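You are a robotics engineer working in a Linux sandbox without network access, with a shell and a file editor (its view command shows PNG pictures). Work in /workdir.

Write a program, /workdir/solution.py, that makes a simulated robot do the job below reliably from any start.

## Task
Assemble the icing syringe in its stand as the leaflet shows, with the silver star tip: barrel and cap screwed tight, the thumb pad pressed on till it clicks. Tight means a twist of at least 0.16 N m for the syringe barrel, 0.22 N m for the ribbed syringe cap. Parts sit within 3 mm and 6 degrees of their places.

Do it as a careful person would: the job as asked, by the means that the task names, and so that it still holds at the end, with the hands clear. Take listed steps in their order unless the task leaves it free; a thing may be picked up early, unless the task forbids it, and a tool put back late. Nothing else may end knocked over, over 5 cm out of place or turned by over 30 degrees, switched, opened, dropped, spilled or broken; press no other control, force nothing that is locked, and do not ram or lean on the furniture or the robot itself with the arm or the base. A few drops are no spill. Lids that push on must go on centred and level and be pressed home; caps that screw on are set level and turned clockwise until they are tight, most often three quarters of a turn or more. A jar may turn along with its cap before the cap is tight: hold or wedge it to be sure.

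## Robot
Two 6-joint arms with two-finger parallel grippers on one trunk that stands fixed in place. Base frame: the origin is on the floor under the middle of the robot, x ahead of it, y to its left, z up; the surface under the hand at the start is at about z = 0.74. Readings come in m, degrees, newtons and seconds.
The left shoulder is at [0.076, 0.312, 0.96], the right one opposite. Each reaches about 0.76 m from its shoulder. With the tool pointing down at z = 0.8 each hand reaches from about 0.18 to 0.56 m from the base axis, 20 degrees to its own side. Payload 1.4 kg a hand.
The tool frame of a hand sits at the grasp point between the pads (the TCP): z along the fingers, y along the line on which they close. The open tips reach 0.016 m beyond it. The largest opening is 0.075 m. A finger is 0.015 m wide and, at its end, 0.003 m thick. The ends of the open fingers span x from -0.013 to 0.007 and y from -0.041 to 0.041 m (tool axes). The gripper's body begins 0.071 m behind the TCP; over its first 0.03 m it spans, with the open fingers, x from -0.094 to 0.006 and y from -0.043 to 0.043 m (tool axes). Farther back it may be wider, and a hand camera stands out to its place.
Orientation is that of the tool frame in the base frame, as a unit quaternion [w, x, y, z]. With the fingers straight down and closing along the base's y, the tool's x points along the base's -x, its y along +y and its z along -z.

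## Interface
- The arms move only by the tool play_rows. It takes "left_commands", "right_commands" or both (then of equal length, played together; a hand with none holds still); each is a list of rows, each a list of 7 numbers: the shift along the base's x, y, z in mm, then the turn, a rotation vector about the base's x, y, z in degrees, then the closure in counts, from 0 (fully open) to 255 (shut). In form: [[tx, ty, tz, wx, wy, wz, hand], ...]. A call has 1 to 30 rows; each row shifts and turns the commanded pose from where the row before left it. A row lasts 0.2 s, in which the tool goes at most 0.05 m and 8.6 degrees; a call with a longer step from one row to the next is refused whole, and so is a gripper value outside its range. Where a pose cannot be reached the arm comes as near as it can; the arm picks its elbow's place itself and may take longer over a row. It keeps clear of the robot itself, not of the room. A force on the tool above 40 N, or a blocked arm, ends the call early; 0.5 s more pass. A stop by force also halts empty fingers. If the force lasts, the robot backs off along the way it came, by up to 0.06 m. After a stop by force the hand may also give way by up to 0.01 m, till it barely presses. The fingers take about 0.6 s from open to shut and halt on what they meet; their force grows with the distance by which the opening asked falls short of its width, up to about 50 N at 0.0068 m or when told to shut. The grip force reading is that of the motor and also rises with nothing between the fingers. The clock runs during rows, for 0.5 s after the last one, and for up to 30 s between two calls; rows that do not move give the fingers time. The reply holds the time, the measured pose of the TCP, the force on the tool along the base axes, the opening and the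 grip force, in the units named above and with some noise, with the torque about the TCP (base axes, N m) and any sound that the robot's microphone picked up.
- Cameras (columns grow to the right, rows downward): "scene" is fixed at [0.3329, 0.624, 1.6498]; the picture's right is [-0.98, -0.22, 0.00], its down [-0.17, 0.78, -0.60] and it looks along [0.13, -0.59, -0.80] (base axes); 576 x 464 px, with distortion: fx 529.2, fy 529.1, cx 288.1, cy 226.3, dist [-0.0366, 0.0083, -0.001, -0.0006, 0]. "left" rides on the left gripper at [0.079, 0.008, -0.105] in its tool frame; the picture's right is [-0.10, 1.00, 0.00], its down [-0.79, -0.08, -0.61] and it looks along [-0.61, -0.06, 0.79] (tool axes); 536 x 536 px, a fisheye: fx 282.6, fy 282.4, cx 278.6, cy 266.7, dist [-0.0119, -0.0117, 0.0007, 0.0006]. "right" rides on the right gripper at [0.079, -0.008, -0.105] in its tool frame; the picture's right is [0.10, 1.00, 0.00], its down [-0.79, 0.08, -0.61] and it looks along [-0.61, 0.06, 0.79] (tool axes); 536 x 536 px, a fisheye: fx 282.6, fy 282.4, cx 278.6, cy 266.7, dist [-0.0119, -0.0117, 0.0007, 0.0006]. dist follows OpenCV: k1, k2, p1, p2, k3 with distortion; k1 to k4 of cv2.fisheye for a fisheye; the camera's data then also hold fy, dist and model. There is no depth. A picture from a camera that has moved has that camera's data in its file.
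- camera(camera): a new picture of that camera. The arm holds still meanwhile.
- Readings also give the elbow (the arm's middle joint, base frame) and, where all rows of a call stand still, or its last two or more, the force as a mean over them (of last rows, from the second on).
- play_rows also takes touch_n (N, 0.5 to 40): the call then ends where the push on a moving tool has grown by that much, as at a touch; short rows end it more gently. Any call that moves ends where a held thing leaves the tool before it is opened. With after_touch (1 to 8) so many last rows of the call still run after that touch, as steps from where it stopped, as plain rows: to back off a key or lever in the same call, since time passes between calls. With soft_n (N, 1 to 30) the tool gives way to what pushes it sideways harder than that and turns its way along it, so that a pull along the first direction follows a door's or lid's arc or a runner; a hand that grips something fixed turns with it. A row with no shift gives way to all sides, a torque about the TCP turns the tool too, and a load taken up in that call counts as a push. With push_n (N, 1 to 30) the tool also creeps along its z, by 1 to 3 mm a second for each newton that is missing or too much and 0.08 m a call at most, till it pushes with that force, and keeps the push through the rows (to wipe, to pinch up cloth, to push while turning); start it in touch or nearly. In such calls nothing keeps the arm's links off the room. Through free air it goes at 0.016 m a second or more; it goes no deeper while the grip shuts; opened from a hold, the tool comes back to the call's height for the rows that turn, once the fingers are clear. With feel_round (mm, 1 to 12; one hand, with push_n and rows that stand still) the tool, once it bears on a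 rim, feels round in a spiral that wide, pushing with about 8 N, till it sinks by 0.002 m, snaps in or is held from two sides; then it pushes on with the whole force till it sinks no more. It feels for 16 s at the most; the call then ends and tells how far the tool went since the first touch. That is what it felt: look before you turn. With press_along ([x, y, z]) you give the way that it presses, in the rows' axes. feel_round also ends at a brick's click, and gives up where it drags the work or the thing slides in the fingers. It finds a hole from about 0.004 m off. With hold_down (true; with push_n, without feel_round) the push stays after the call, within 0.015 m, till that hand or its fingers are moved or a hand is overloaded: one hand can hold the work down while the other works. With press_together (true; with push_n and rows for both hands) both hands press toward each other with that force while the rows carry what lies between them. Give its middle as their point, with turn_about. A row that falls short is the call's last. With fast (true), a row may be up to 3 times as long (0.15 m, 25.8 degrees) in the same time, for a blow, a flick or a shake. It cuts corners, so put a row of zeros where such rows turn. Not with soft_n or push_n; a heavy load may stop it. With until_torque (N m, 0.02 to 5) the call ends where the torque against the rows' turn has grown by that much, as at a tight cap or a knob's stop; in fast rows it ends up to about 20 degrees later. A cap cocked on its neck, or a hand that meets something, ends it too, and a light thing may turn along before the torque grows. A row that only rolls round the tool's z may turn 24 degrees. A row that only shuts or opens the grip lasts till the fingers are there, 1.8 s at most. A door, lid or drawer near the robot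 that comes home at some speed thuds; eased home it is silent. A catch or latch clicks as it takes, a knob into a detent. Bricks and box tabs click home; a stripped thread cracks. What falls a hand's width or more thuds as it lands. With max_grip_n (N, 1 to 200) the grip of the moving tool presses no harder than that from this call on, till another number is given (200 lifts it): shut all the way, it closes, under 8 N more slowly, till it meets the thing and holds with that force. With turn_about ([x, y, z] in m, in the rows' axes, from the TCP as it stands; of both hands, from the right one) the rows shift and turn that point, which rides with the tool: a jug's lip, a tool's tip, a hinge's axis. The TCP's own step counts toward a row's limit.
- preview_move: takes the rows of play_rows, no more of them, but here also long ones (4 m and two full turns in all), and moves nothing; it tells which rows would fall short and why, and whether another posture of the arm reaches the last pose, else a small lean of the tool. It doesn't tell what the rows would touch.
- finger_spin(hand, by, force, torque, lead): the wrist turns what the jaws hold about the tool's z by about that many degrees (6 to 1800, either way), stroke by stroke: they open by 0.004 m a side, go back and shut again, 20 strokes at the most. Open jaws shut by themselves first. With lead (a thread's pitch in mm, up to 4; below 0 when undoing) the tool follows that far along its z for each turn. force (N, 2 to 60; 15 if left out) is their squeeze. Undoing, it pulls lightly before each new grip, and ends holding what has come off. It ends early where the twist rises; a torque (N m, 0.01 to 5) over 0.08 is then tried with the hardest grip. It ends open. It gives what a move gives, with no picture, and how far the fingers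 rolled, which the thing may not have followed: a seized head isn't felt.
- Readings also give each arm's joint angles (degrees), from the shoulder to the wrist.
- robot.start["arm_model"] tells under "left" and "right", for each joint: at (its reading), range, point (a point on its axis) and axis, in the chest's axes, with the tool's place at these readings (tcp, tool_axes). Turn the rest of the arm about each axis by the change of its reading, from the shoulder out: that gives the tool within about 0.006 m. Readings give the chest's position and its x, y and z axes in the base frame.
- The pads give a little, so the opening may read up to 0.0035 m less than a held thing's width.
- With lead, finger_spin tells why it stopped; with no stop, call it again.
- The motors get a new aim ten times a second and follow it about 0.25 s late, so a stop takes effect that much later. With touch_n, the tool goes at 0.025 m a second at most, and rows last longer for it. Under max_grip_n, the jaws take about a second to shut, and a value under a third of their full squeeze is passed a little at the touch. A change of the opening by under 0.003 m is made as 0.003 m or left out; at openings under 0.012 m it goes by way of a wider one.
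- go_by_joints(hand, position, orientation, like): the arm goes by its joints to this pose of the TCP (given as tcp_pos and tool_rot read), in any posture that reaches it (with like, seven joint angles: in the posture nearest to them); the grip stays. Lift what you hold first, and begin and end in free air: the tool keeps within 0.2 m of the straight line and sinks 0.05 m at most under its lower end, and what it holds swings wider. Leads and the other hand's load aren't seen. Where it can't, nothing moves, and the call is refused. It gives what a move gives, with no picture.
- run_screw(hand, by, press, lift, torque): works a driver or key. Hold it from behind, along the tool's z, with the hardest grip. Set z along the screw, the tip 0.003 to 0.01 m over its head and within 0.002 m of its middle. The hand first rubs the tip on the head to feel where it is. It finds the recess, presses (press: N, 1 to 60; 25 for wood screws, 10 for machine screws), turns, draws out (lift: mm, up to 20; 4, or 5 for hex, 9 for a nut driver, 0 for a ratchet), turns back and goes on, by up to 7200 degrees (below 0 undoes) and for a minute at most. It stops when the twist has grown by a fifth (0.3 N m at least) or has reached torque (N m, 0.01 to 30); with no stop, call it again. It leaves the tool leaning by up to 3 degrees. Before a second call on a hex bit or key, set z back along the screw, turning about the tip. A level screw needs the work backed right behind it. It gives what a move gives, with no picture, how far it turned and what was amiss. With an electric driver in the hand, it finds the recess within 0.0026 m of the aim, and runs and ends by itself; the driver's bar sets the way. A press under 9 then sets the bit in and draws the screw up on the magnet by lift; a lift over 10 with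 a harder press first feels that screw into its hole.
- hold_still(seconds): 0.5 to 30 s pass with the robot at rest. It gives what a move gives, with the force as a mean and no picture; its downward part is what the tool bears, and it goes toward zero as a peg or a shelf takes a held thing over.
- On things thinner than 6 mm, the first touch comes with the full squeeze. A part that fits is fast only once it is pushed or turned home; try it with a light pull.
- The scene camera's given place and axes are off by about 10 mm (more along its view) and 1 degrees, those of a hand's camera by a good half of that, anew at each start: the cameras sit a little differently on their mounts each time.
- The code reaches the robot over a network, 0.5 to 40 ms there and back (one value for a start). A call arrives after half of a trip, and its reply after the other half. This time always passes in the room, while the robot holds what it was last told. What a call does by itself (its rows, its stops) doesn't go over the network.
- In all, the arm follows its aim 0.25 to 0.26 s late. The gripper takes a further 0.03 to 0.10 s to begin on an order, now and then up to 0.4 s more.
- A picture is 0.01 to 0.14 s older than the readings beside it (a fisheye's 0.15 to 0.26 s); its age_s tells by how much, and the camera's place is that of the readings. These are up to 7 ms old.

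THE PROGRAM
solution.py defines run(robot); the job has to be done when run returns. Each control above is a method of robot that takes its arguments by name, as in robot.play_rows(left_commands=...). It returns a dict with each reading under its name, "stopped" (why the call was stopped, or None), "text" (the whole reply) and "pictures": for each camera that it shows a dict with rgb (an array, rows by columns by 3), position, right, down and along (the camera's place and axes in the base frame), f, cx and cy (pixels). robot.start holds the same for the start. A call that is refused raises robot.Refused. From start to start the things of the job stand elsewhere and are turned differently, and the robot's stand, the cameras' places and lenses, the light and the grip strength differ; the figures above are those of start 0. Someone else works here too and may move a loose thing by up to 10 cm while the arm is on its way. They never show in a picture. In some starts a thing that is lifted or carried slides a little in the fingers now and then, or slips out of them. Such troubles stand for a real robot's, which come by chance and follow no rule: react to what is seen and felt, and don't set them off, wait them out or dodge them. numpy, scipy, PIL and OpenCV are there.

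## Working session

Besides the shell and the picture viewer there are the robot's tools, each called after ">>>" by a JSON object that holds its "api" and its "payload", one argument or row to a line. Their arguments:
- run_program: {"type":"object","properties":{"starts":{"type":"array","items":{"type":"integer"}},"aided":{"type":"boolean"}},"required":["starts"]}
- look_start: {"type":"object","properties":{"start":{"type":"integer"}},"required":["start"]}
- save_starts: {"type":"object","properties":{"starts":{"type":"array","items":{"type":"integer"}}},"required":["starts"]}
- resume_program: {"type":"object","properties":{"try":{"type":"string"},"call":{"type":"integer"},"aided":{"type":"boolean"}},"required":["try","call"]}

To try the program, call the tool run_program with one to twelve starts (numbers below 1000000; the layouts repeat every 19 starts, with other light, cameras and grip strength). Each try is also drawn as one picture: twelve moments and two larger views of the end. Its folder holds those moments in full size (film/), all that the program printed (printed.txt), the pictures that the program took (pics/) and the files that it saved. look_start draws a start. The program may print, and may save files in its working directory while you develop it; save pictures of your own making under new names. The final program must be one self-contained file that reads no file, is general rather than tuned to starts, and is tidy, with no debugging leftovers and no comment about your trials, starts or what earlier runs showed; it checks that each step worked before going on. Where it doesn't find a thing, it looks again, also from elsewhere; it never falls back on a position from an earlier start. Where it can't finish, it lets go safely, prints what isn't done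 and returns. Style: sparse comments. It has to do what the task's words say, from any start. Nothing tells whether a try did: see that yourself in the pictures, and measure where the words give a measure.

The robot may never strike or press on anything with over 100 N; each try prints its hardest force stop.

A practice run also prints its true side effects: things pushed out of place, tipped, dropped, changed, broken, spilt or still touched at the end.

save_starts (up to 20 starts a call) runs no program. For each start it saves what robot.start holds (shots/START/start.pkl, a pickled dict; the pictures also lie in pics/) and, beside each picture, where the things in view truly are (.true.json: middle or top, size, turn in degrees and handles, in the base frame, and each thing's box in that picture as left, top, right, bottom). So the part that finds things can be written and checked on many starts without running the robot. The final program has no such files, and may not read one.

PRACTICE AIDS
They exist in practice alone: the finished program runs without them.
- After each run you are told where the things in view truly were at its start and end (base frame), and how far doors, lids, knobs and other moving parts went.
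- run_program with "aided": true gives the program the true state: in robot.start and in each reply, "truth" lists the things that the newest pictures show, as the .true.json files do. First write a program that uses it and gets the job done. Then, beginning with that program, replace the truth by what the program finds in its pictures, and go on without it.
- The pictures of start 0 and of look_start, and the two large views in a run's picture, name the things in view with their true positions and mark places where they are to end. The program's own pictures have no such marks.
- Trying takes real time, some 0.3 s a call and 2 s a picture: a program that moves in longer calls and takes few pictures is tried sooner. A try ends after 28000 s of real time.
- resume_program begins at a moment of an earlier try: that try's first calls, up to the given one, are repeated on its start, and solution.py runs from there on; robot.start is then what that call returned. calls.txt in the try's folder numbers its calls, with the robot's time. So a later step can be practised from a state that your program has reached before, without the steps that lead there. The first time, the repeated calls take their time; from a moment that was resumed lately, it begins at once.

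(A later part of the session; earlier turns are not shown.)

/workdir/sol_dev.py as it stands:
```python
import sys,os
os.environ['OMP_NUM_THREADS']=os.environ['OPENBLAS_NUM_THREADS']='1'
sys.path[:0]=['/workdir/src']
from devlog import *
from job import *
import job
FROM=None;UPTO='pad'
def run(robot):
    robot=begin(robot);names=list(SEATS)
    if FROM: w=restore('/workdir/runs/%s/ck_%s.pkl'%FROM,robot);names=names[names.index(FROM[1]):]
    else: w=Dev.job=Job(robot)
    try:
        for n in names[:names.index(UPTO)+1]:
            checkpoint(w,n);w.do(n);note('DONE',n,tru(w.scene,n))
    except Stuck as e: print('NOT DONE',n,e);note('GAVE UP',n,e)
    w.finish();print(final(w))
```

```bash
cd /workdir && cat src/belief.py src/hand.py src/chain.py src/parts.py build.py t31.py
```

```text
from parts import *
from hand import *


class Belief:
    """One Gaussian over the errors of the arms and the poses of the things."""

    def __init__(self):
        self.x, self.P = np.zeros(0), np.zeros((0, 0))

    def claim(self, sigma):
        self.x, self.P = np.r_[self.x, 0 * sigma], block_diag(self.P, np.diag(sigma ** 2))
        return slice(len(self.x) - len(sigma), len(self.x))

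    def fade(self, slot, keep, sigma):
        self.x[slot] *= keep
        self.P[slot] *= np.reshape(keep, (-1, 1))
        self.P[:, slot] *= keep
        self.P[slot, slot] += np.diag(sigma ** 2)


class Thing:
    def __init__(self, name, shape, belief):
        self.name, self.shape, self.belief = name, shape, belief
        self.middle = shape.box.mean(0)
        self.size = norm(shape.skin - self.middle, axis=1).max()
        self.height = shape.box[1, 2]
        self.slot = belief.claim(np.zeros(6))
        self.base = self.parent = None
        self.merit = self.shown = 0.0

    @property
    def colour(self):
        """The colour to look for; that of the roll is washed out by the barrel."""
        return None if self.name == 'roll' and getattr(self.parent, 'name', '') == 'stand' else COLOURS.get(self.name)

    @property
    def known(self):
        return self.base is not None and getattr(self.parent, 'known', True)

    def put(self, T, sigma, parent=None):
        """Set the pose, given in the room's frame. The thing then rides on its parent, a thing or an arm."""
        self.parent = parent
        self.base = (T if parent is None else inv(parent.pose) @ T) @ pose(p=self.middle)
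        self.belief.fade(self.slot, 0, sigma)

    def forget(self):
        self.base = self.parent = None

    def loosen(self, sigma):
        self.belief.fade(self.slot, 1, sigma)

    @property
    def pose(self):
        T = nudged(self.base, self.belief.x[self.slot]) @ pose(p=-self.middle)
        return T if self.parent is None else self.parent.pose @ T

    @property
    def centre(self):
        return apply(self.pose, self.middle)

    def contours(self, eye):
        """The solid's contours; the roll is soft, and flatter while it is held."""
        P, *rest = self.shape.contours(eye)
        if self.name == 'roll' and hasattr(self.parent, 'gap'):
            across = self.base[1, :3]
            P = P - np.outer(P @ across, across) * max(0.975 - self.parent.gap / 0.032, 0)
        return [P, *rest]

    def jacobian(self):
        J = np.zeros((6, len(self.belief.x))) if self.parent is None else self.parent.jacobian()
        J[:, self.slot] = twists(np.eye(3) if self.parent is None else self.parent.pose[:3, :3], self.centre)
        return J


class Sighting:
    """The edges of one solid in one picture."""

    def __init__(self, view, thing, screens=()):
        self.view, self.thing, self.screens = view, thing, screens
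        self.eye, self.reach, self.score, self.count = None, 40.0, 0.0, 0.0

    def outline(self, T, C):
        """The contour points in view, found anew when the viewpoint has changed."""
        C = inv(T) @ C
        if self.eye is None or angle(C[:3, 3] - self.thing.middle, self.eye - self.thing.middle) > 0.7:
            self.eye, points = C[:3, 3], self.thing.contours(C[:3, 3])
            uv = self.view.lens.project(apply(inv(C), points[0]))
            keep = np.zeros(len(uv), bool) if not len(uv) else sample(self.view.free, uv)[0] > 0.5
            if self.thing.name == 'table':
                keep &= points[3] == 0
            for hides in self.screens:
                if keep.any():
                    keep[keep] = ~hides(apply(T, points[0][keep]), apply(T, self.eye))
            self.points = [v[keep] for v in points]
            self.weight = np.minimum(1, 0.11 * self.thing.shape.step / norm(self.points[0] - self.eye, axis=1))
            self.count = self.weight.sum()
        return self.points

    def measure(self, T, C, reach, play=1):
        """What the edges say about the solid's motion, as information on a twist of the room's frame."""
        points = self.outline(T, C)
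        if self.count < 4:
            self.score = 0.0
            return np.zeros((6, 6)), np.zeros(6)
        P, gain, shift, merit = self.view.edges(inv(T) @ C, points, reach, self.view.cue(self.thing.colour))
        P, gain = apply(T, P), gain @ T[:3, :3].T
        self.rows = np.c_[gain, np.cross(P, gain)]
        plain = points[3] != 1
        weight = self.weight * merit * np.where(plain, 1, 0.6 if reach < 4 else 0.1)
        H, g = normal_equations(self.rows, shift, weight, reach)
        centre = apply(T, self.thing.middle)
        A = twists(np.eye(3), centre) * spread(0.7 * norm(centre - C[:3, 3]), 0.1)
        K = np.linalg.inv(np.eye(6) + H @ A @ A.T)
        left = shift - self.rows @ np.linalg.solve(H + np.linalg.inv(play ** 2 * A @ A.T), g)
        self.score = np.average(np.minimum(merit / 0.3, 1) * np.exp(-left ** 2), weights=self.weight * (plain + 0.3))
        return K @ H, K @ g


def screen(thing):
    """A test for which points the thing hides from an eye."""
    back, shape = inv(thing.pose), thing.shape
    return lambda P, eye: shape.hides(apply(back, P), apply(back, eye))


def overlap(a, b, eye):
    near = [max(norm(t.centre - eye), t.size) for t in (a, b)]
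    return angle(a.centre - eye, b.centre - eye) < deg(np.arcsin(a.size / near[0]) + np.arcsin(b.size / near[1]))


def absorb(belief, arm, sightings):
    """Update the belief from one picture. Things that do not show where they are expected are left out."""
    x0, P0 = belief.x.copy(), belief.P
    P, used = P0, list(sightings)
    for turn in range(14):
        C, moves = arm.pose @ arm.mount, arm.jacobian()
        H, g, before = np.zeros_like(P0), np.zeros_like(x0), belief.x
        for s in used:
            T, J = s.thing.pose, s.thing.jacobian() - moves
            if turn == 0:
                s.measure(T, C, 2)
            if s.count >= 4:
                doubt = np.sqrt(np.mean(np.sum(s.rows @ (J @ P @ J.T) * s.rows, 1)))
                s.reach = np.clip(2.5 * doubt, max(2, 0.6 * s.reach if turn else 3), s.reach)
                h, b = s.measure(T, C, s.reach)
                trust = 1 if s.thing.colour or s.reach < 6 else 0.3
                H, g = H + trust * J.T @ h @ J, g + trust * J.T @ b
        P = np.linalg.solve(np.eye(len(x0)) + P0 @ H, P0)
        step = x0 + P @ (g + H @ (before - x0)) - before
        belief.x = before + step
        if all(s.reach == 2 for s in used if s.count >= 4):
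            good = [s for s in used if s.score > 0.3]
            if len(good) == len(used) and step @ H @ step < 3:
                break
            used = good
    belief.P = (P + P.T) / 2
from view import *

OPEN = 0.075
MOUNTS = {'left': pose(rot(rad([-28.45, -31.3, 91.75])), [0.079, 0.0078, -0.1047]),
          'right': pose(rot(rad([-30.6, -27.7, 81.1])), [0.079, -0.0078, -0.1042])}
FINGER = np.array([[-43.5, 0, -40.4], [-17.8, 0, -0.7], [-4.2, 0, 15.1], [6.5, 0, 14.75], [6.9, 2.45, 14.5],
                   [7.1, 7.15, -12.5], [7.3, 22.8, -50.7]]) / 1000


def both_fingers(P, gap):
    P = P + [0, gap / 2, 0]
    return np.r_[P, P * [1, -1, 1]]


def hand_corners(gap):
    finger = np.array([[7, 0, 16], [7, 3, 16], [-6, 0, 16], [-6, 3, 16], [-18, 0, 0], [-18, 5, 0], [7, 24, -50],
                       [-55, 0, -33], [-55, 15, -33], [-94, 0, -48], [-94, 24, -50]]) / 1000
    a = np.arange(12) * np.pi / 6
    rings = [np.c_[r * np.cos(a) + x, r * np.sin(a), z + 0 * a] for x, r, z in
             ((-44, 51, -61), (-44, 35, -120), (-44, 35, -175), (82, 18, -108), (82, 18, -136))]
    return np.r_[both_fingers(finger, gap), np.concatenate(rings) / 1000]


def hand_distance(P, gap, camera=True):
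    """Roughly how far points in the tool's frame are from the hand."""
    x, y, z = np.moveaxis(np.float32(P) * 1000, -1, 0)
    y, r = abs(y) - gap * 500, np.hypot(x + 44, y)
    outer = np.minimum(y - 5.2 + 0.17 * z, 0.92 * (y - 2 + 0.42 * z))
    back = np.minimum(0.7 * (z - x - 20), 0.36 * (2.6 * z - x + 28))
    finger = np.maximum.reduce([-y, outer, y - 25, x - 7, back, -94 - x, z - 16, -70 - z])
    body = np.minimum(np.maximum.reduce([r - 51, z + 61, -101 - z]), np.maximum.reduce([r - 35, z + 70, -200 - z]))
    d = np.minimum(finger, body)
    if camera:
        d = np.minimum(d, norm(np.float32(P) * 1000 - np.float32([82, 0, -122]), axis=-1) - 20)
    return d / 1000


def hand_hides(P, eye, gap, camera=True):
    """Which points the hand hides from an eye; all in the tool's frame."""
    d, t = unit(eye - P), np.full(P.shape[:-1], 0.002)
    hidden = np.zeros(t.shape, bool)
    for _ in range(14):
        step = hand_distance(P + t[..., None] * d, gap, camera)
        hidden |= step < 0.0008
        t = np.minimum(t + np.maximum(step, 0.003), norm(eye - P, axis=-1))
    return hidden


def hand_mask(view, mount, gap):
    """Where the picture shows the hand that carries its camera."""
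    end = [[-45, 0, -40], [-18, 0, -0.7], [-4, 0, 15], [7, 0, 15], [7, 2.5, 15], [7, 7.2, -12.5], [7, 0, -12.5]]
    root = [[7, 7.2, -12.5], [7, 0, -12.5], [-45, 0, -40], [7.5, 24, -50], [8, 25, -72], [8, 0, -72], [-60, 0, -72],
            [-60, 25, -72]]
    mask, t = np.zeros(view.free.shape, np.uint8), np.linspace(0, 1, 5)[:, None, None, None]
    for piece in (end, root):
        for P in np.split(both_fingers(np.array(piece) / 1000, gap), 2):
            P = (P * t + P[:, None] * (1 - t)).reshape(-1, 3)
            cv2.fillConvexPoly(mask, cv2.convexHull(np.int32(view.lens.project(apply(inv(mount), P)))), 1)
    uv = view.lens.project(apply(inv(mount), [[0.008, y, -0.062] for y in np.linspace(-0.062, 0.062, 15)]))
    cv2.fillPoly(mask, [np.int32(np.r_[uv, [[uv[-1, 0], 600], [uv[0, 0], 600]]])], 1)
    return cv2.dilate(mask, np.ones((5, 5), np.uint8))


def fit_mount(views, side):
    """The camera's true place on the hand, from the outline of the open fingers."""
    sides = np.array([[0, -1, 0], [0, -1, 0], [0, -1, 1], [0, 0, 1], [0, 1, 0], [0, 1, 0]], float)
    P, tangent, out = [], [], []
    for a, b, facing in zip(FINGER, FINGER[1:], sides):
        n = max(2, int(norm(b - a) / 0.0015))
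        P += list(a + np.outer((np.arange(n) + 0.5) / n, b - a))
        tangent, out = tangent + [unit(b - a)] * n, out + [facing] * n
    outline = [both_fingers(np.array(P), OPEN), both_fingers(np.array(tangent), 0), both_fingers(np.array(out), 0),
               np.zeros(2 * len(P), int)]
    x, sigma = np.zeros(6), spread(5, 0.4)
    for reach in (25, 25, 20, 12, 8, 6, 4, 3, 2, 2, 2):
        C, H, g = nudged(MOUNTS[side], x), np.diag(sigma ** -2), -x / sigma ** 2
        for view in views:
            P, gain, shift, weight = view.edges(C, outline, reach, ramp(view.image.max(2), 85, 55))
            h, b = normal_equations(-np.c_[gain, np.cross(P - C[:3, 3], gain)], shift, weight, reach)
            H, g = H + h, g + b
        x += np.linalg.solve(H, g)
    return nudged(MOUNTS[side], x)
from geo import *


class Chain:
    """Closed-form kinematics of one arm, in angles that mean the same for both arms."""
    USED = [0, 1, 3, 4, 5, 6]
    ZERO = rad([0, 0, 90, 90, 90, 0])
    SHOULDER = np.array([0.02, 0.96])
    UPPER, FORE, WRIST = 0.264, np.array([0.245, 0.06]), 0.074
    TCP = np.array([0.044, 0.0, 0.1663])
    WEIGHTS = np.array([9.8, 10.8, 4.4, 7.4]) * (np.arange(6)[:, None] < [2, 3, 4, 6])

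    def __init__(self, model, side):
        self.base = np.array([*model['point'][0][:2], 0.0])
        self.sign = np.array([-1, 1, 1, 1, 1, 1] if side == 'left' else [1, 1, 1, 1, -1, -1])
        self.range = np.sort((rad(model['range'])[self.USED].T - self.ZERO) * self.sign, axis=0)

    def angles(self, reading):
        return (rad(reading)[self.USED] - self.ZERO) * self.sign

    def links(self, q):
        """Points on and directions of the six joint axes, and the tool's pose."""
        q = np.moveaxis(np.asarray(q, float), -1, 0)
        R1 = spin(Z, q[0])
        R2, R3, R4 = (R1 @ spin(Y, a) for a in np.cumsum(q[1:4], axis=0))
        R5 = R4 @ spin(X, q[4])
        R = R5 @ spin(Z, q[5]) @ DOWN
        shoulder = self.base + R1 @ [self.SHOULDER[0], 0, self.SHOULDER[1]]
        elbow = shoulder + R2 @ [0, 0, self.UPPER]
        pitch = elbow + R3 @ [self.FORE[0], 0, self.FORE[1]]
        wrist = pitch - R4 @ [0, 0, self.WRIST]
        points = np.stack([self.base + 0 * wrist, shoulder, elbow, pitch, wrist, wrist], -2)
        axes = np.stack([R1 @ Z, R1 @ Y, R1 @ Y, R1 @ Y, R4 @ X, R5 @ Z], -2)
        return points, axes, pose(R, wrist + R @ self.TCP)

    def forward(self, q):
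        return self.links(q)[2]

    def jacobian(self, q):
        points, axes, T = self.links(q)
        return np.vstack([np.cross(axes, T[:3, 3] - points).T, axes.T])

    def friction(self, q, borne):
        """Half width and middle of the band of commands within which each joint stays where it is."""
        points, axes, T = self.links(q)
        centres = np.concatenate([(points[..., 1:4, :] + points[..., 2:5, :]) / 2, points[..., 4:5, :] + 0.07 * T[..., None, :3, 2]], -2)
        levers = np.cross(centres[..., None, :, :] - points[..., None, :], -Z)
        load = np.sum(np.sum(levers * axes[..., None, :], -1) * self.WEIGHTS, -1)
        return (rad([0.48, 0.4, 0.39, 0.8, 0.88, 0.88] + abs(load - borne) * [0, 0.15, 0.15, 0.43, 0.5, 0]),
                rad([0, -0.08, -0.17, 0, 0, 0] - load * [0, 0.025, 0, 0.12, 0.9, 0]))

    def inverse(self, T, error=0):
        """Joint angles, and how many degrees they keep from their limits (negative: out of reach)."""
        R = T[..., :3, :3]
        wrist = T[..., :3, 3] - R @ self.TCP - self.base
        heading = np.arctan2(wrist[..., 1], wrist[..., 0])
        M = spin(Z, -heading) @ R @ DOWN
        pitch = np.arctan2(M[..., 0, 2], M[..., 2, 2])
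        yaw = -np.arcsin(np.clip(M[..., 1, 2], -1, 1))
        roll = np.arctan2(M[..., 1, 0], M[..., 1, 1])
        r = norm(wrist[..., :2], axis=-1) + self.WRIST * np.sin(pitch) - self.SHOULDER[0]
        h = wrist[..., 2] + self.WRIST * np.cos(pitch) - self.SHOULDER[1]
        fore = norm(self.FORE)
        cos = (r * r + h * h - self.UPPER ** 2 - fore ** 2) / (2 * self.UPPER * fore)
        bend = np.arccos(np.clip(cos, -1, 1))
        shoulder = np.arctan2(r, h) - np.arctan2(fore * np.sin(bend), self.UPPER + fore * np.cos(bend))
        elbow = bend - np.arctan2(*self.FORE)
        q = np.stack([heading, shoulder, elbow, pitch - shoulder - elbow, yaw, roll], -1) - error
        slack = deg(np.minimum(q - self.range[0], self.range[1] - q).min(-1))
        stretch = np.where(cos < 1, (deg(bend) - 16) / 2, -8 - 100 * (cos - 1))
        return q, np.minimum(slack, np.minimum(stretch, 200 * (norm(wrist[..., :2], axis=-1) - 0.07)))
from shape import *

TABLE, BOARD = 0.74, 0.75


def polygon(r, n, start=0.0):
    return [(r * np.cos(a), r * np.sin(a)) for a in start + np.arange(n) * 2 * np.pi / n]


def hexagon(flats):
    return polygon(flats / np.sqrt(3), 6, np.pi / 6)


def rectangle(x0, x1, y0, y1):
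    return [(x0, y0), (x1, y0), (x1, y1), (x0, y1)]


def wings(r, w, reach):
    a = np.arcsin(w / r)
    half = [(reach - w + w * np.cos(t), w * np.sin(t)) for t in np.linspace(-np.pi / 2, np.pi / 2, 13)]
    half += [(r * np.cos(t), r * np.sin(t)) for t in np.linspace(a, np.pi - a, 25)]
    return half + [(-x, -y) for x, y in half]


def shapes():
    posts = [([(0, 11), (3.7, 11), (3.7, 54), (0, 54)], p) for p in polygon(26.2, 6)]
    return {
        'table': Shape(prisms=[(rectangle(-322, 490, -681, 681), -40, -10)], step=15, voxel=5),
        'board': Shape(prisms=[(rectangle(-69.2, 69.2, -399.2, 399.2), -10, 0)], step=6, voxel=2),
        'block': Shape(prisms=[(rectangle(-20.1, 20.1, 162.2, 255.4), 0, 36)], step=2.5, voxel=1),
        'plain tip': Shape([([(0, 36), (9, 36), (9, 48), (12, 48), (12, 57), (8.5, 57), (8.5, 40), (0, 40)], (0, 237))]),
        'leaflet': Shape(prisms=[([(0, 0), (193, 0), (193, 3), (7, 3), (136, 262), (132, 265)], -210, 210)], step=8, voxel=2),
        'stand': Shape([([(0, 0), (60, 0), (60, 14.5), (0, 14.5)],),
                        ([(13.8, 52), (32.1, 52), (32.1, 64), (18, 64), (18, 56), (13.8, 56)],)] + posts,
                       cuts=[(hexagon(40.5), 56, 64.01)], step=2),
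        'nose': Shape([([(9.2, 0), (13, 0), (13, 18), (16.5, 18), (16.5, 29.8), (9.2, 29.8)],)],
                      [(hexagon(39.6), 0, 19.6)], [(polygon(9.5, 24), -1, 19.8)]),
        'tip': Shape([([(0, 0), (5.4, 0), (9.2, 35), (9.2, 44.1), (12, 44.1), (12, 53), (8.5, 53), (7, 20), (0, 20)],)]),
        'barrel': Shape([([(0, 0), (22, 0), (22, 92.3), (19.4, 92.3), (19.4, 112), (0, 112)],)],
                        lines=[(22, 25.4 + 14.06 * i) for i in range(5)], clear=True),
        'roll': Shape([([(0, 0), (13.4, 0), (16, 4), (16, 58), (13.4, 62), (0, 62)],)]),
        'plunger': Shape([([(0, 0), (14.7, 0), (16.7, 3), (16.7, 8.9), (6.1, 8.9), (6.1, 76), (4, 76), (4, 82),
                            (2.8, 84), (0, 84)],)]),
        'grip': Shape(prisms=[(wings(25.9, 9.3, 53.8), 0, 9)], cuts=[(polygon(19.9, 60), 0, 9)]),
        'cap': Shape([([(20, 0), (24.5, 0), (24.5, 17), (6.2, 17), (6.2, 15), (20, 15)],)]),
        'pad': Shape([([(4.4, 0), (8.8, 0), (8.8, 6), (16, 10.2), (16, 19.9), (0, 19.9), (0, 10), (4.4, 10)],)], step=1.2)}


COLOURS = {'table': 'wood', 'board': 'blue', 'block': 'odd', 'leaflet': 'odd', 'stand': 'odd', 'nose': 'pink',
           'barrel': 'odd', 'roll': 'green', 'plunger': 'white', 'grip': 'pink', 'cap': 'white', 'pad': 'pink'}
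"builds final.py from src/"
import ast,re,sys
ORDER='geo chain lens shape view parts hand belief arm find scene route grasp work job'.split()
HEAD='''"""Assembles the icing syringe in its stand.

The hand cameras keep up one belief about where the parts are and how far the arms are from their readings.
Each part is then fetched, lined up over the stand, lowered, let go and checked, in the order of the leaflet.
"""
from collections import namedtuple
from contextlib import suppress

import cv2
import numpy as np
from scipy import ndimage
from scipy.linalg import block_diag
from scipy.spatial import cKDTree
from scipy.spatial.transform import Rotation
'''
def strip(src):
    tree=ast.parse(src);drop=set()
    for n in ast.walk(tree):
        kill=isinstance(n,(ast.Import,ast.ImportFrom))
        kill|=isinstance(n,ast.Expr) and isinstance(n.value,ast.Call) and getattr(n.value.func,'id','') in('note','seen','record','checkpoint')
        kill|=isinstance(n,ast.If) and getattr(n.test,'id','')=='STOP'
        kill|=isinstance(n,ast.Assign) and getattr(n.targets[0],'id','')=='STOP'
        if kill: drop|=set(range(n.lineno,n.end_lineno+1))
    return '\n'.join(l for i,l in enumerate(src.split('\n'),1) if i not in drop).strip('\n')
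out=HEAD
for m in ORDER:
    s=strip(open('src/%s.py'%m).read())
    out+=('\n' if m=='geo' else '\n\n')+s+'\n'
out=re.sub(r'\n{4,}','\n\n\n',out)
open('final.py','w').write(out)
tree=ast.parse(out)
names=[t.id for n in tree.body if isinstance(n,ast.Assign) for x in n.targets for t in ast.walk(x) if isinstance(t,ast.Name)]+[n.name for n in tree.body if isinstance(n,(ast.FunctionDef,ast.ClassDef))]
print('lines',out.count('\n'),'dups',{n for n in names if names.count(n)>1})
loads=[n.id for n in ast.walk(tree) if isinstance(n,ast.Name) and isinstance(n.ctx,ast.Load)];attrs=[n.attr for n in ast.walk(tree) if isinstance(n,ast.Attribute) and isinstance(n.ctx,ast.Load)]
print('unused top',[n for n in names if n not in loads and n!='run'])
print('unused methods',[f.name for c in tree.body if isinstance(c,ast.ClassDef) for f in c.body if isinstance(f,ast.FunctionDef) and f.name not in attrs and f.name[:2]!='__'])
print('unused attrs',{n.attr for n in ast.walk(tree) if isinstance(n,ast.Attribute) and isinstance(n.ctx,ast.Store) and n.attr not in attrs})
for f in ast.walk(tree):
    if isinstance(f,ast.FunctionDef):
        st={n.id for n in ast.walk(f) if isinstance(n,ast.Name) and isinstance(n.ctx,ast.Store)}|{a.arg for a in f.args.args}
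        ld={n.id for n in ast.walk(f) if isinstance(n,ast.Name) and isinstance(n.ctx,ast.Load)}
        u=st-ld-{'_','self'}
        if u: print('unused in',f.name,u)
print('dev words',[w for w in('note(','tru(','seen(','record(','STOP') if re.search(r'(?<![\w.])'+re.escape(w),out)])
print('long lines',[i for i,l in enumerate(out.split('\n'),1) if len(l)>130])
from t14 import *
import resource
run,name=sys.argv[1:3]
job=loads(pickle.load(open('runs/%s/ck_%s.pkl'%(run,name),'rb'))[0]) if len(sys.argv)<4 else load(run,int(sys.argv[3]))[0]
S=job.scene;t=S[name];print(t.centre,angle(t.pose[:3,2],Z),resource.getrusage(0).ru_maxrss//1000,'MB');t0=time.time()
p=Plan(S,t,job.goal(name));print('direct',p.direct,len(p.G),{a.side:(v<NEVER).sum() for a,v in p.value.items()},resource.getrusage(0).ru_maxrss//1000,'MB',time.time()-t0)
try: r=p.pick();print(p.cost,r[0].side,angle(r[1][:3,2],-Z),'bend',deg(r[0].solve(t.pose@r[1])[0][2])+76)
except Stuck as e: print(e)
print(resource.getrusage(0).ru_maxrss//1000,'MB',time.time()-t0)
T=p.tools(t.pose,p.G)[0]
for arm,room in p.rooms.items():
    e=effort(room,T,p.width[:,None]+PLAY,.03);ok=e<NEVER
    if ok.any(): c=crowding(room,T[ok][:600],np.broadcast_to(p.width[:,None]+PLAY,e.shape)[ok][:600]);print(arm.side,ok.sum(),(c<NEVER).sum())
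```

```bash
cd /workdir && cp solution.py sol_dev.py && python build.py && cp final.py solution.py && sed -n 1,60p src/devlog.py
```

```text
lines 2083 dups set()
unused top ['camera_pose']
unused methods []
unused attrs {'rgb', 'force'}
dev words []
long lines [146, 814, 1203, 1797, 1863]
"dev only: note() and seen() are injected as builtins"
import builtins,numpy as np,cv2,pickle,os,time,io
class Dev:
    out=None;calls=0;pics=0;t=0;echo=False;save=True;robot=None
def fmt(a):
    if isinstance(a,np.ndarray) and a.shape==(6,): return '[%.1f %.1f %.1f | %.1f %.1f %.1f]'%tuple(a*[1e3,1e3,1e3,57.3,57.3,57.3])
    if isinstance(a,np.ndarray): return np.array2string(a,precision=4,suppress_small=True,max_line_width=200)
    if isinstance(a,(float,np.floating)): return '%.4g'%a
    return str(a)
def note(*a):
    line='c%d t%.0f p%d  '%(Dev.calls,Dev.t,Dev.pics-1)+' '.join(fmt(x) for x in a)
    if Dev.out: Dev.out.write(line+'\n');Dev.out.flush()
    if Dev.echo: print(line)
def overlay(view,sc=1):
    from geo import apply
    im=cv2.resize(view.rgb[...,::-1],None,fx=sc,fy=sc,interpolation=cv2.INTER_CUBIC)
    for n,s in view.sightings.items():
        if s.eye is None or not len(s.points[0]): continue
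        uv=view.project(apply(s.thing.pose,s.points[0]))
        for u,v in uv: cv2.circle(im,(int((u+.5)*sc),int((v+.5)*sc)),0,(0,255,0) if s.score>.3 else (0,0,255),-1)
    return cv2.rotate(im,cv2.ROTATE_180)
def seen(scene,arm,view):
    Dev.pics+=1
    if Dev.out:
        os.makedirs('ov',exist_ok=True)
        cv2.imwrite('ov/%03d.jpg'%(Dev.pics-1),overlay(view,2),[1,88])
        note('   see',arm.side[0],' '.join('%s%.2f/%d'%(n[:3],s.score,s.count) for n,s in view.sightings.items() if s.count>=4 and n not in('plain tip',)))
        Dev.truth.update({NAMES.get(t['name'],t['name']):t for t in getattr(Dev,'last',{}).get('truth') or []})
NAMES={v:k for k,v in {'stand':'syringe stand','nose':'six-sided syringe nose','tip':'collared star tip','barrel':'syringe barrel','roll':'chilled buttercream roll','plunger':'syringe plunger','grip':'winged finger grip','cap':'ribbed syringe cap','pad':'thumb pad'}.items()}
Dev.truth={}
def tru(S,*names,room=None):
    "true and believed middle relative to the stand's foot, mm"
    Dev.truth.update({NAMES.get(t['name'],t['name']):t for t in getattr(Dev,'last',{}).get('truth') or []})
    if room is not None:
        t=Dev.truth.get(names[0]);from geo import apply,angle
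        return '' if not t else 'err %s tilt %.0f true %d'%(np.round((apply(room,S[names[0]].middle)-t['centre'])*1000).astype(int).tolist(),angle(room[:3,2],[0,0,1]),t['tilt'])
    if 'stand' not in Dev.truth: return ''
    o=np.array(Dev.truth['stand']['centre'])-[0,0,.032];out=''
    for n in names:
        t=Dev.truth.get(n)
        if t: out+=' %s true %s yaw %d tilt %d, believed %s'%(n,np.round((np.array(t['centre'])-o)*1000),t['yaw']-Dev.truth['stand']['yaw'],t['tilt'],np.round((S[n].centre-S['stand'].centre+[0,0,.032])*1000,1).tolist())
    return out
def record(arm,path,commands,ways,push,rest,done):
    if Dev.out: pickle.dump((arm.side,path[-1],commands[-1],ways[-1],push,rest,done,arm.heavy,arm.q,len(path),Dev.calls),open('follow.pkl','ab'))
builtins.record=record
builtins.tru=tru
builtins.note=note;builtins.seen=seen
class Proxy:
    def __init__(s,robot):
        s.r=robot;s.start=robot.start;s.Refused=robot.Refused
    def __getattr__(s,name):
        f=getattr(s.r,name)
        def call(**k):
            r=f(**k)
            if name=='camera' and getattr(Dev,'job',None):
                os.makedirs('st',exist_ok=True);pic=dict(r['pictures'][k['camera']]);pic['rgb']=cv2.imencode('.png',pic['rgb'])[1]
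                pickle.dump((dumps(Dev.job),k['camera'],pic,r.get('truth')),open('st/%03d.pkl'%Dev.pics,'wb'))
            Dev.calls+=1;Dev.t=r.get('t',Dev.t);Dev.last=r
            odd=[l for l in r.get('text','').split('\n') if l and not l.startswith(('t:','left_','right_','chest','left joints allow','right joints allow','stops so far'))] if name!='camera' else []
            if odd or r.get('stopped'): note('   TEXT',name,r.get('stopped'),' / '.join(odd)[:400])
```

>>> {"api": "run_program", "payload": {
  "starts": [39,40,42,43]
}}

```text
start 39: the program ran to its end; ended at 938 s after 557 calls; force stops 0; side effects: none; picture: runs/049_start39/film.png
truly, at the start (base frame, m): syringe stand middle [0.507, 0.015, 0.782], turned -179.0 degrees; six-sided syringe nose middle [0.573, 0.199, 0.765], turned 12.0 degrees; collared star tip middle [0.477, 0.221, 0.776], turned 9.0 degrees; chilled buttercream roll middle [0.562, 0.369, 0.781], turned -111.0 degrees; syringe plunger middle [0.515, -0.355, 0.792], turned 176.0 degrees; winged finger grip middle [0.559, -0.204, 0.754], turned -79.0 degrees; syringe barrel middle [0.46, 0.32, 0.772], turned 109.0 degrees; ribbed syringe cap middle [0.522, -0.3, 0.758], turned -90.0 degrees; thumb pad middle [0.59, -0.324, 0.76], turned -45.0 degrees; collared plain tip middle [0.522, 0.237, 0.781], turned -90.0 degrees
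truly, at the end (base frame, m): syringe stand middle [0.276, -0.035, 0.772], turned 134.0 degrees; six-sided syringe nose middle [0.276, -0.035, 0.811], turned -47.0 degrees; collared star tip middle [0.276, -0.036, 0.808], turned -25.0 degrees; chilled buttercream roll middle [0.276, -0.035, 0.866], turned 158.0 degrees; syringe plunger middle [0.276, -0.035, 0.939], turned -142.0 degrees; winged finger grip middle [0.276, -0.035, 0.913], turned 134.0 degrees; syringe barrel middle [0.276, -0.035, 0.872], turned -174.0 degrees; ribbed syringe cap middle [0.276, -0.035, 0.926], turned -37.0 degrees; thumb pad middle [0.276, -0.035, 0.983], turned 60.0 degrees; collared plain tip middle [0.522, 0.237, 0.78], turned -90.0 degrees

start 40: the program ran to its end; ended at 961 s after 555 calls; force stops 0; side effects: none; picture: runs/049_start40/film.png
truly, at the start (base frame, m): syringe stand middle [0.522, -0.05, 0.782], turned -90.0 degrees; six-sided syringe nose middle [0.557, 0.078, 0.765], turned 31.0 degrees; collared star tip middle [0.485, 0.127, 0.776], turned -13.0 degrees; chilled buttercream roll middle [0.519, 0.369, 0.771], turned -7.0 degrees; syringe plunger middle [0.382, -0.202, 0.751], turned 107.0 degrees; winged finger grip middle [0.547, -0.251, 0.754], turned -30.0 degrees; syringe barrel middle [0.457, 0.281, 0.772], turned -90.0 degrees; ribbed syringe cap middle [0.59, -0.465, 0.754], turned -15.0 degrees; thumb pad middle [0.436, -0.313, 0.75], turned 123.0 degrees; collared plain tip middle [0.522, 0.187, 0.781], turned -90.0 degrees
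truly, at the end (base frame, m): syringe stand middle [0.266, -0.047, 0.772], turned -46.0 degrees; six-sided syringe nose middle [0.266, -0.047, 0.811], turned 13.0 degrees; collared star tip middle [0.266, -0.046, 0.808], turned -66.0 degrees; chilled buttercream roll middle [0.266, -0.046, 0.866], turned -80.0 degrees; syringe plunger middle [0.265, -0.047, 0.939], turned -35.0 degrees; winged finger grip middle [0.266, -0.047, 0.913], turned 1.0 degrees; syringe barrel middle [0.266, -0.047, 0.872], turned -90.0 degrees; ribbed syringe cap middle [0.266, -0.047, 0.926], turned -37.0 degrees; thumb pad middle [0.265, -0.047, 0.983], turned -133.0 degrees; collared plain tip middle [0.522, 0.187, 0.78], turned -90.0 degrees

start 42: the program ran to its end; ended at 975 s after 566 calls; force stops 0; side effects: none; picture: runs/049_start42/film.png
truly, at the start (base frame, m): syringe stand middle [0.522, -0.1, 0.782], turned -90.0 degrees; six-sided syringe nose middle [0.465, 0.011, 0.765], turned -111.0 degrees; collared star tip middle [0.574, 0.129, 0.776], turned -22.0 degrees; chilled buttercream roll middle [0.481, 0.187, 0.781], turned -4.0 degrees; syringe plunger middle [0.553, -0.195, 0.792], turned 52.0 degrees; winged finger grip middle [0.522, -0.303, 0.754], turned -30.0 degrees; syringe barrel middle [0.687, 0.352, 0.762], turned -157.0 degrees; ribbed syringe cap middle [0.586, -0.471, 0.758], turned -93.0 degrees; thumb pad middle [0.435, -0.429, 0.75], turned 12.0 degrees; collared plain tip middle [0.522, 0.137, 0.781], turned -90.0 degrees
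truly, at the end (base frame, m): syringe stand middle [0.266, -0.045, 0.772], turned -31.0 degrees; six-sided syringe nose middle [0.266, -0.045, 0.811], turned 148.0 degrees; collared star tip middle [0.266, -0.045, 0.808], turned -70.0 degrees; chilled buttercream roll middle [0.267, -0.045, 0.866], turned -32.0 degrees; syringe plunger middle [0.266, -0.045, 0.939], turned 100.0 degrees; winged finger grip middle [0.266, -0.045, 0.913], turned 179.0 degrees; syringe barrel middle [0.266, -0.045, 0.872], turned 23.0 degrees; ribbed syringe cap middle [0.266, -0.045, 0.926], turned -149.0 degrees; thumb pad middle [0.266, -0.045, 0.983], turned 117.0 degrees; collared plain tip middle [0.522, 0.137, 0.78], turned -90.0 degrees

start 43: the program ran to its end; ended at 1000 s after 581 calls; force stops 0; side effects: none; picture: runs/049_start43/film.png
truly, at the start (base frame, m): syringe stand middle [0.587, -0.005, 0.782], turned 83.0 degrees; six-sided syringe nose middle [0.522, 0.115, 0.765], turned -90.0 degrees; collared star tip middle [0.476, 0.062, 0.776], turned -38.0 degrees; chilled buttercream roll middle [0.589, 0.328, 0.781], turned 180.0 degrees; syringe plunger middle [0.552, -0.108, 0.792], turned -43.0 degrees; winged finger grip middle [0.459, -0.202, 0.754], turned 128.0 degrees; syringe barrel middle [0.503, 0.381, 0.772], turned -112.0 degrees; ribbed syringe cap middle [0.581, -0.349, 0.758], turned 88.0 degrees; thumb pad middle [0.522, -0.372, 0.76], turned -90.0 degrees; collared plain tip middle [0.522, 0.237, 0.781], turned -90.0 degrees
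truly, at the end (base frame, m): syringe stand middle [0.276, -0.045, 0.772], turned 120.0 degrees; six-sided syringe nose middle [0.276, -0.044, 0.811], turned 59.0 degrees; collared star tip middle [0.276, -0.045, 0.808], turned -84.0 degrees; chilled buttercream roll middle [0.277, -0.045, 0.866], turned 100.0 degrees; syringe plunger middle [0.276, -0.044, 0.939], turned -10.0 degrees; winged finger grip middle [0.276, -0.044, 0.913], turned 165.0 degrees; syringe barrel middle [0.276, -0.044, 0.872], turned 143.0 degrees; ribbed syringe cap middle [0.276, -0.044, 0.926], turned 156.0 degrees; thumb pad middle [0.276, -0.044, 0.983], turned 31.0 degrees; collared plain tip middle [0.522, 0.237, 0.78], turned -90.0 degrees
```

View /workdir/runs/049_start42/film.png

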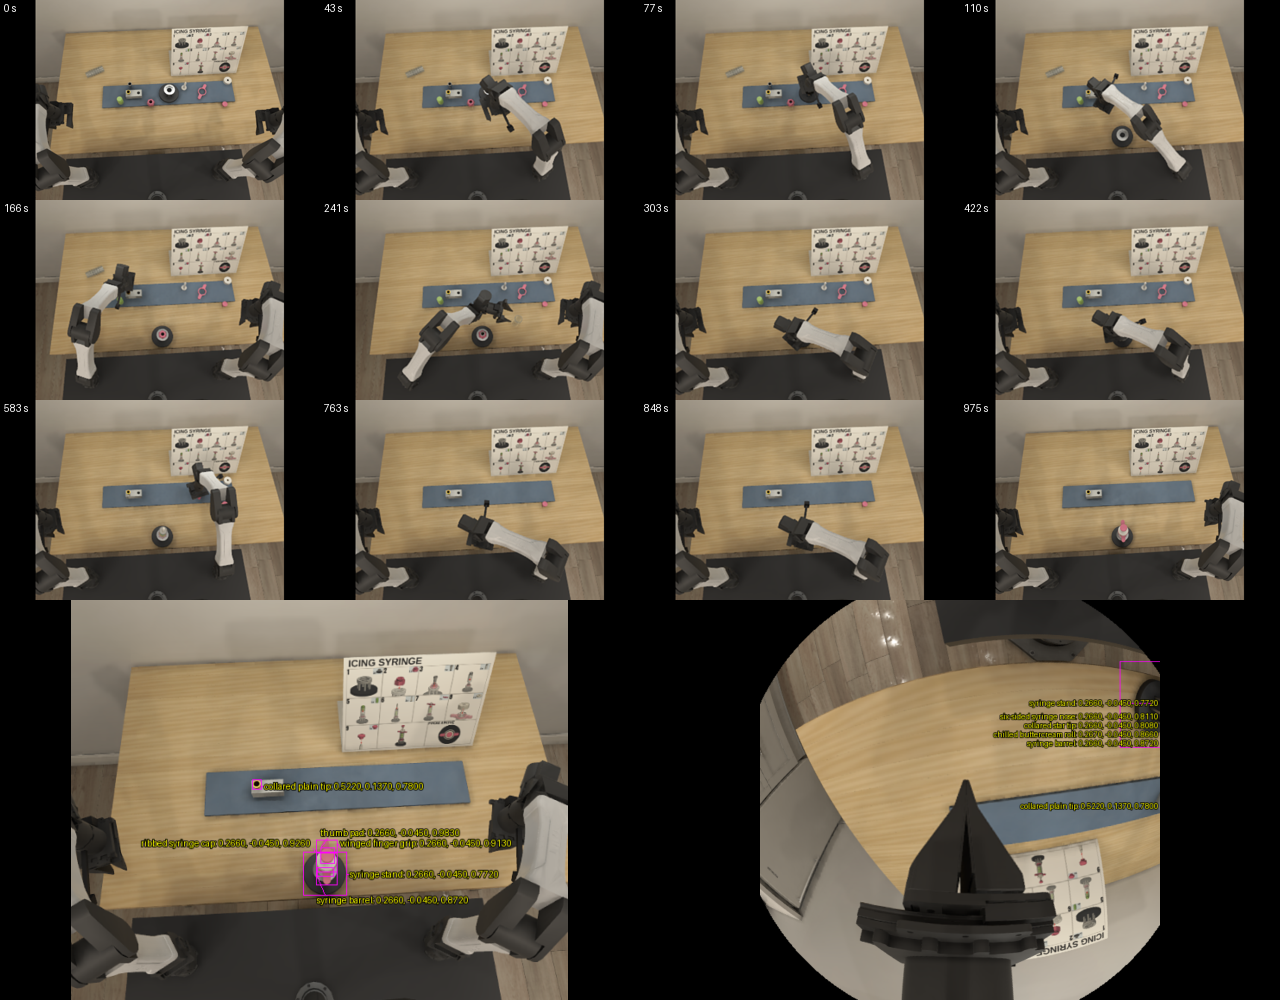

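```bash
cd /workdir && cp final.py final_v1.py && cp sol_dev.py solution.py && cp -r src src_v6 && cat src/find.py && sed -n 60,100p src/devlog.py
```

```text
from belief import *

ROUND, HALF = range(0, 360, 15), range(0, 180, 15)
RESTS = {'stand': [(0, [0, 20, 40])],
         'grip': [(0, HALF)],
         'nose': [(0, [0, 20, 40]), (180, [0, 20, 40]), (90, ROUND[::2])],
         'pad': [(0, [0]), (180, [0]), (53, ROUND[::2])],
         'roll': [(0, [0]), (90, HALF)],
         'cap': [(0, [0]), (180, [0]), (90, ROUND[::2])],
         'barrel': [(90, ROUND), (0, [0]), (180, [0])],
         'plunger': [(0, [0]), (99, ROUND), (66, ROUND)],
         'tip': [(0, [0]), (82, ROUND), (180, [0])]}
PIVOTS = {'barrel': [46.5, 53.5, 60.5], 'pad': [10, 15], 'nose': [10, 15], 'cap': [8.5]}


def rivals(thing, T):
    """The given pose and those that look much like it."""
    others = [pose(p=slip * Z) for slip in (-0.014, 0.014) if thing.name == 'barrel']
    others += [pose(spin(Z, rad(a))) for a in (20, 40) if thing.name in ('nose', 'stand')]
    flips = [pose(DOWN, z * Z / 500) for z in PIVOTS.get(thing.name, [])]
    turns = [np.eye(4)] + others * (thing.name == 'nose')
    return [T, *(T @ D for D in others), *(T @ F @ D for F in flips for D in turns)]


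class Search:
    """Looks for things in a set of pictures whose viewpoints are known."""

    def __init__(self, views, known):
        self.views, self.known = views, []
        x, y, _ = known[0].pose[:3, 3]
        self.axes = x + np.arange(-0.31, 0.27, 0.006), y + np.arange(-0.6, 0.6, 0.006), np.arange(0.746, 0.805, 0.011)
        self.unclaimed = [v.free.copy() for v in views]
        self.pixels = [v.project(grid(*self.axes).reshape(len(self.axes[0]), -1, 3)) for v in views]
        self.filled = np.exp(-0.8 * sum(sample(v.free * (1 - v.cue('odd')), uv) for v, uv in zip(views, self.pixels)))
        for thing in known:
            self.claim(thing)

    def claim(self, thing):
        """Leave out of the search whatever a known thing accounts for."""
        self.known += [thing] * (thing.name != 'table')
        for view, mask in zip(self.views, self.unclaimed):
            uv = np.int32(view.project(apply(thing.pose, thing.shape.P)))
            if thing.name == 'table':
                d = view.lens.rays(np.dstack(np.indices(mask.shape)[::-1])[::4, ::4] + 1.5) @ view.pose[:3, :3].T
                P = view.pose[:3, 3] + d * (TABLE - view.pose[2, 3]) / np.minimum(d[..., 2:], -1e-3)
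                on = np.all(abs(P - thing.centre)[..., :2] < np.ptp(thing.shape.box, axis=0)[:2] / 2 - 0.02, -1)
                mask *= cv2.resize(np.float32(on), mask.shape[::-1])
            elif thing.name == 'board':
                for point in uv.tolist():
                    cv2.circle(mask, point, 5, 0, -1)
            else:
                cv2.fillConvexPoly(mask, cv2.convexHull(uv), 0)
                cv2.polylines(mask, [cv2.convexHull(uv)], True, 0, 11 if thing.name == 'leaflet' else 5)

    def places(self, thing, count):
        """The likeliest spots of the table for a part."""
        votes, voters = 0, 1.5
        for view, mask, uv in zip(self.views, self.unclaimed, self.pixels):
            votes, voters = votes + sample(view.cue(thing.colour or 'odd') * mask, uv), voters + sample(mask, uv)
        votes = (votes * self.filled / voters).reshape([len(a) for a in self.axes])
        votes = ndimage.gaussian_filter(np.sum(votes ** 2, 2), 0.35 * thing.size / 0.006)
        peaks = np.argwhere((votes == ndimage.maximum_filter(votes, 5)) & (votes > 0.08 * votes.max() + 1e-4))
        peaks = peaks[np.argsort(-votes[tuple(peaks.T)])[:count]]
        return [np.array([self.axes[0][i], self.axes[1][j], 0.765]) for i, j in peaks]

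    def nearest(self, thing, place, count=5):
        around = place + grid(*[[-0.4 * thing.size, 0.4 * thing.size]] * 2, [0])
        merit = [sample(v.free + mask, v.project(around)).mean() / norm(place - v.pose[:3, 3])
                 for v, mask in zip(self.views, self.unclaimed)]
        return [i for i in np.argsort(merit)[::-1][:count] if merit[i] > 0.5]

    def slide(self, thing, T, shifts, chosen):
        """The shift of pose T at which the thing's outline fits best, and how well."""
        total, weight = sum(self.views[i].match(thing, T, shifts, 0.7 * self.unclaimed[i] + 0.3 * self.views[i].free)
                            for i in chosen) + np.outer([0, 0.5], np.ones(len(shifts)))
        best = np.argmax(total / weight)
        return total[best] / weight[best], shifted(T, shifts[best])

    def refine(self, thing, T, chosen, sigma, reaches=(9, 7, 5, 4, 3, 3, 3)):
        """Fit the edges in all chosen pictures. Gives the share of edges that were found, and the pose."""
        screens = [screen(t) for t in self.known if not t.shape.clear and
                   (t.name == 'board' or norm(t.centre - apply(T, thing.middle)) < t.size + thing.size + 0.08)]
        sightings = [Sighting(self.views[i], thing, screens) for i in chosen]
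        start, x = T @ pose(p=thing.middle), np.zeros(6)
        for reach in reaches:
            A = twists(np.eye(3), apply(T, thing.middle))
            H, g = map(sum, zip(*(s.measure(T, s.view.pose, reach, 8) for s in sightings)))
            x += np.linalg.solve(A.T @ H @ A + np.diag(sigma ** -2), A.T @ g - x / sigma ** 2)
            T = nudged(start, x) @ pose(p=-thing.middle)
        counts = np.sqrt([s.count for s in sightings])
        fit = self.slide(thing, T, np.zeros((1, 3)), chosen)[0]
        sunk = max(TABLE - 0.002 - apply(T, thing.shape.P)[:, 2].min(), 0) * (thing.name in RESTS)
        return counts @ [s.score for s in sightings] / (counts.sum() + 3) + 0.4 * fit - 30 * sunk, T

    def leaflet(self, thing, board):
        shifts = grid(np.arange(-0.1, 0.1, 0.01), np.arange(-0.4, 0.4, 0.015), [0])
        centre = board.centre + [0.17, -0.1, -0.005]
        chosen = range(len(self.views))
        found = [self.slide(thing, pose(spin(Z, rad(a)) @ spin(X, np.pi / 2), centre), shifts, chosen) for a in range(-24, 25, 4)]
        T = max(found, key=lambda f: f[0])[1]
        return self.refine(thing, T, chosen, spread(np.array([20, 20, 1]), np.array([0.3, 0.3, 5])), (14, 10, 7, 5, 3, 3))

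    def again(self, thing):
        """How well a thing fits near where it was."""
        chosen = self.nearest(thing, thing.centre)
        return self.refine(thing, thing.pose, chosen, spread(5, 8 if thing.name in RESTS else 1)) if chosen else (0, None)

    def part(self, thing):
        """The pose of a part and the share of its edges that were found."""
        shifts = grid(*[np.linspace(-0.45, 0.45, 11) * thing.size] * 2, [0, BOARD - TABLE])
        places = [(place, self.nearest(thing, place)) for place in self.places(thing, 3)]
        best = 0, None, None
        for tilt, turns in RESTS[thing.name]:
            found = []
            for R in spin(Z, rad(turns)) @ spin(Y, rad(tilt)):
                skin = thing.shape.skin @ R.T
                for place, chosen in places:
                    T = pose(R, [*(place - skin.mean(0))[:2], TABLE - skin[:, 2].min()])
                    found.append((*self.slide(thing, T, shifts, chosen[:4]), chosen))
            found.sort(key=lambda f: -f[0])
            tried = [(*self.refine(thing, T, chosen, spread(8, 15)), chosen) for fit, T, chosen in found[:3]
                     if chosen and fit > 0.75 * found[0][0]]
            note(thing.name, tilt, np.round([p[0][:2] for p in places], 2).tolist(), np.round([f[0] for f in found[:4]], 2), np.round([f[0] for f in tried], 2))
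            best = max(tried + [best], key=lambda f: f[0])
            if best[0] > 0.85:
                break
        if best[1] is None:
            return 0, None
        tried = [self.refine(thing, T, best[2], spread(5, 10), (7, 5, 4, 3, 3)) for T in rivals(thing, best[1])]
        note('   rivals', np.round([f[0] for f in tried], 2))
        return max(tried + [best[:2]], key=lambda f: f[0])
            if odd or r.get('stopped'): note('   TEXT',name,r.get('stopped'),' / '.join(odd)[:400])
            return r
        return call
def dumps(obj):
    from shape import Shape
    from parts import shapes
    from view import View
    f=io.BytesIO();p=pickle.Pickler(f);names={id(t.shape):n for n,t in (obj.scene if hasattr(obj,'scene') else obj).things.items()}
    p.persistent_id=lambda o:('shape',names[id(o)]) if isinstance(o,Shape) and id(o) in names else ('robot',0) if isinstance(o,Proxy) else ('none',0) if isinstance(o,View) else None
    p.dump(obj);return f.getvalue()
_S={}
def loads(b,robot=None):
    from parts import shapes
    if not _S: _S.update(shapes())
    u=pickle.Unpickler(io.BytesIO(b));u.persistent_load=lambda k:_S[k[1]] if k[0]=='shape' else robot if k[0]=='robot' else None
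    return u.load()
def checkpoint(job,name):
    note('=== checkpoint',name)
    pickle.dump((dumps(job),Dev.calls,Dev.pics),open('ck_%s.pkl'%name,'wb'))
def restore(path,robot):
    b,Dev.calls,Dev.pics=pickle.load(open(path,'rb'));job=Dev.job=loads(b,robot);return job
def begin(robot):
    Dev.out=open('log.txt','w');return Proxy(robot)
builtins.checkpoint=checkpoint
def state(run,n):
    "job, arm, view, truth as they were just before picture n was used"
    import glob;from view import View
    b,side,pic,truth=pickle.load(open(glob.glob('/workdir/runs/%s*'%run)[0]+'/st/%03d.pkl'%n,'rb'));pic['rgb']=cv2.imdecode(pic['rgb'],1)
    job=loads(b);arm=job.scene.arms[side=='right']
    class R:
        def camera(s,camera): return {'pictures':{camera:pic}}
    arm.robot=R()
    return job,arm,job.scene.prepare(arm,arm.picture()),{NAMES.get(t['name'],t['name']):t for t in truth or []}
def final(w):
    Dev.truth.update({NAMES.get(t['name'],t['name']):t for t in getattr(Dev,'last',{}).get('truth') or []})
    if 'stand' not in Dev.truth: return ''
    o=np.array(Dev.truth['stand']['centre'])-[0,0,.032];want=dict(nose=71,tip=68,barrel=132,roll=126,plunger=199,grip=173,cap=186,pad=243)
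    bad=['%s%s'%(n,np.round((Dev.truth[n]['centre']-o)*1000-[0,0,z])) for n,z in want.items() if n in Dev.truth and np.linalg.norm((Dev.truth[n]['centre']-o)*1000-[0,0,z])>2.3]
    s='ALL IN PLACE' if not bad else 'OFF: '+' '.join(bad[:2]);note(s);return s
```

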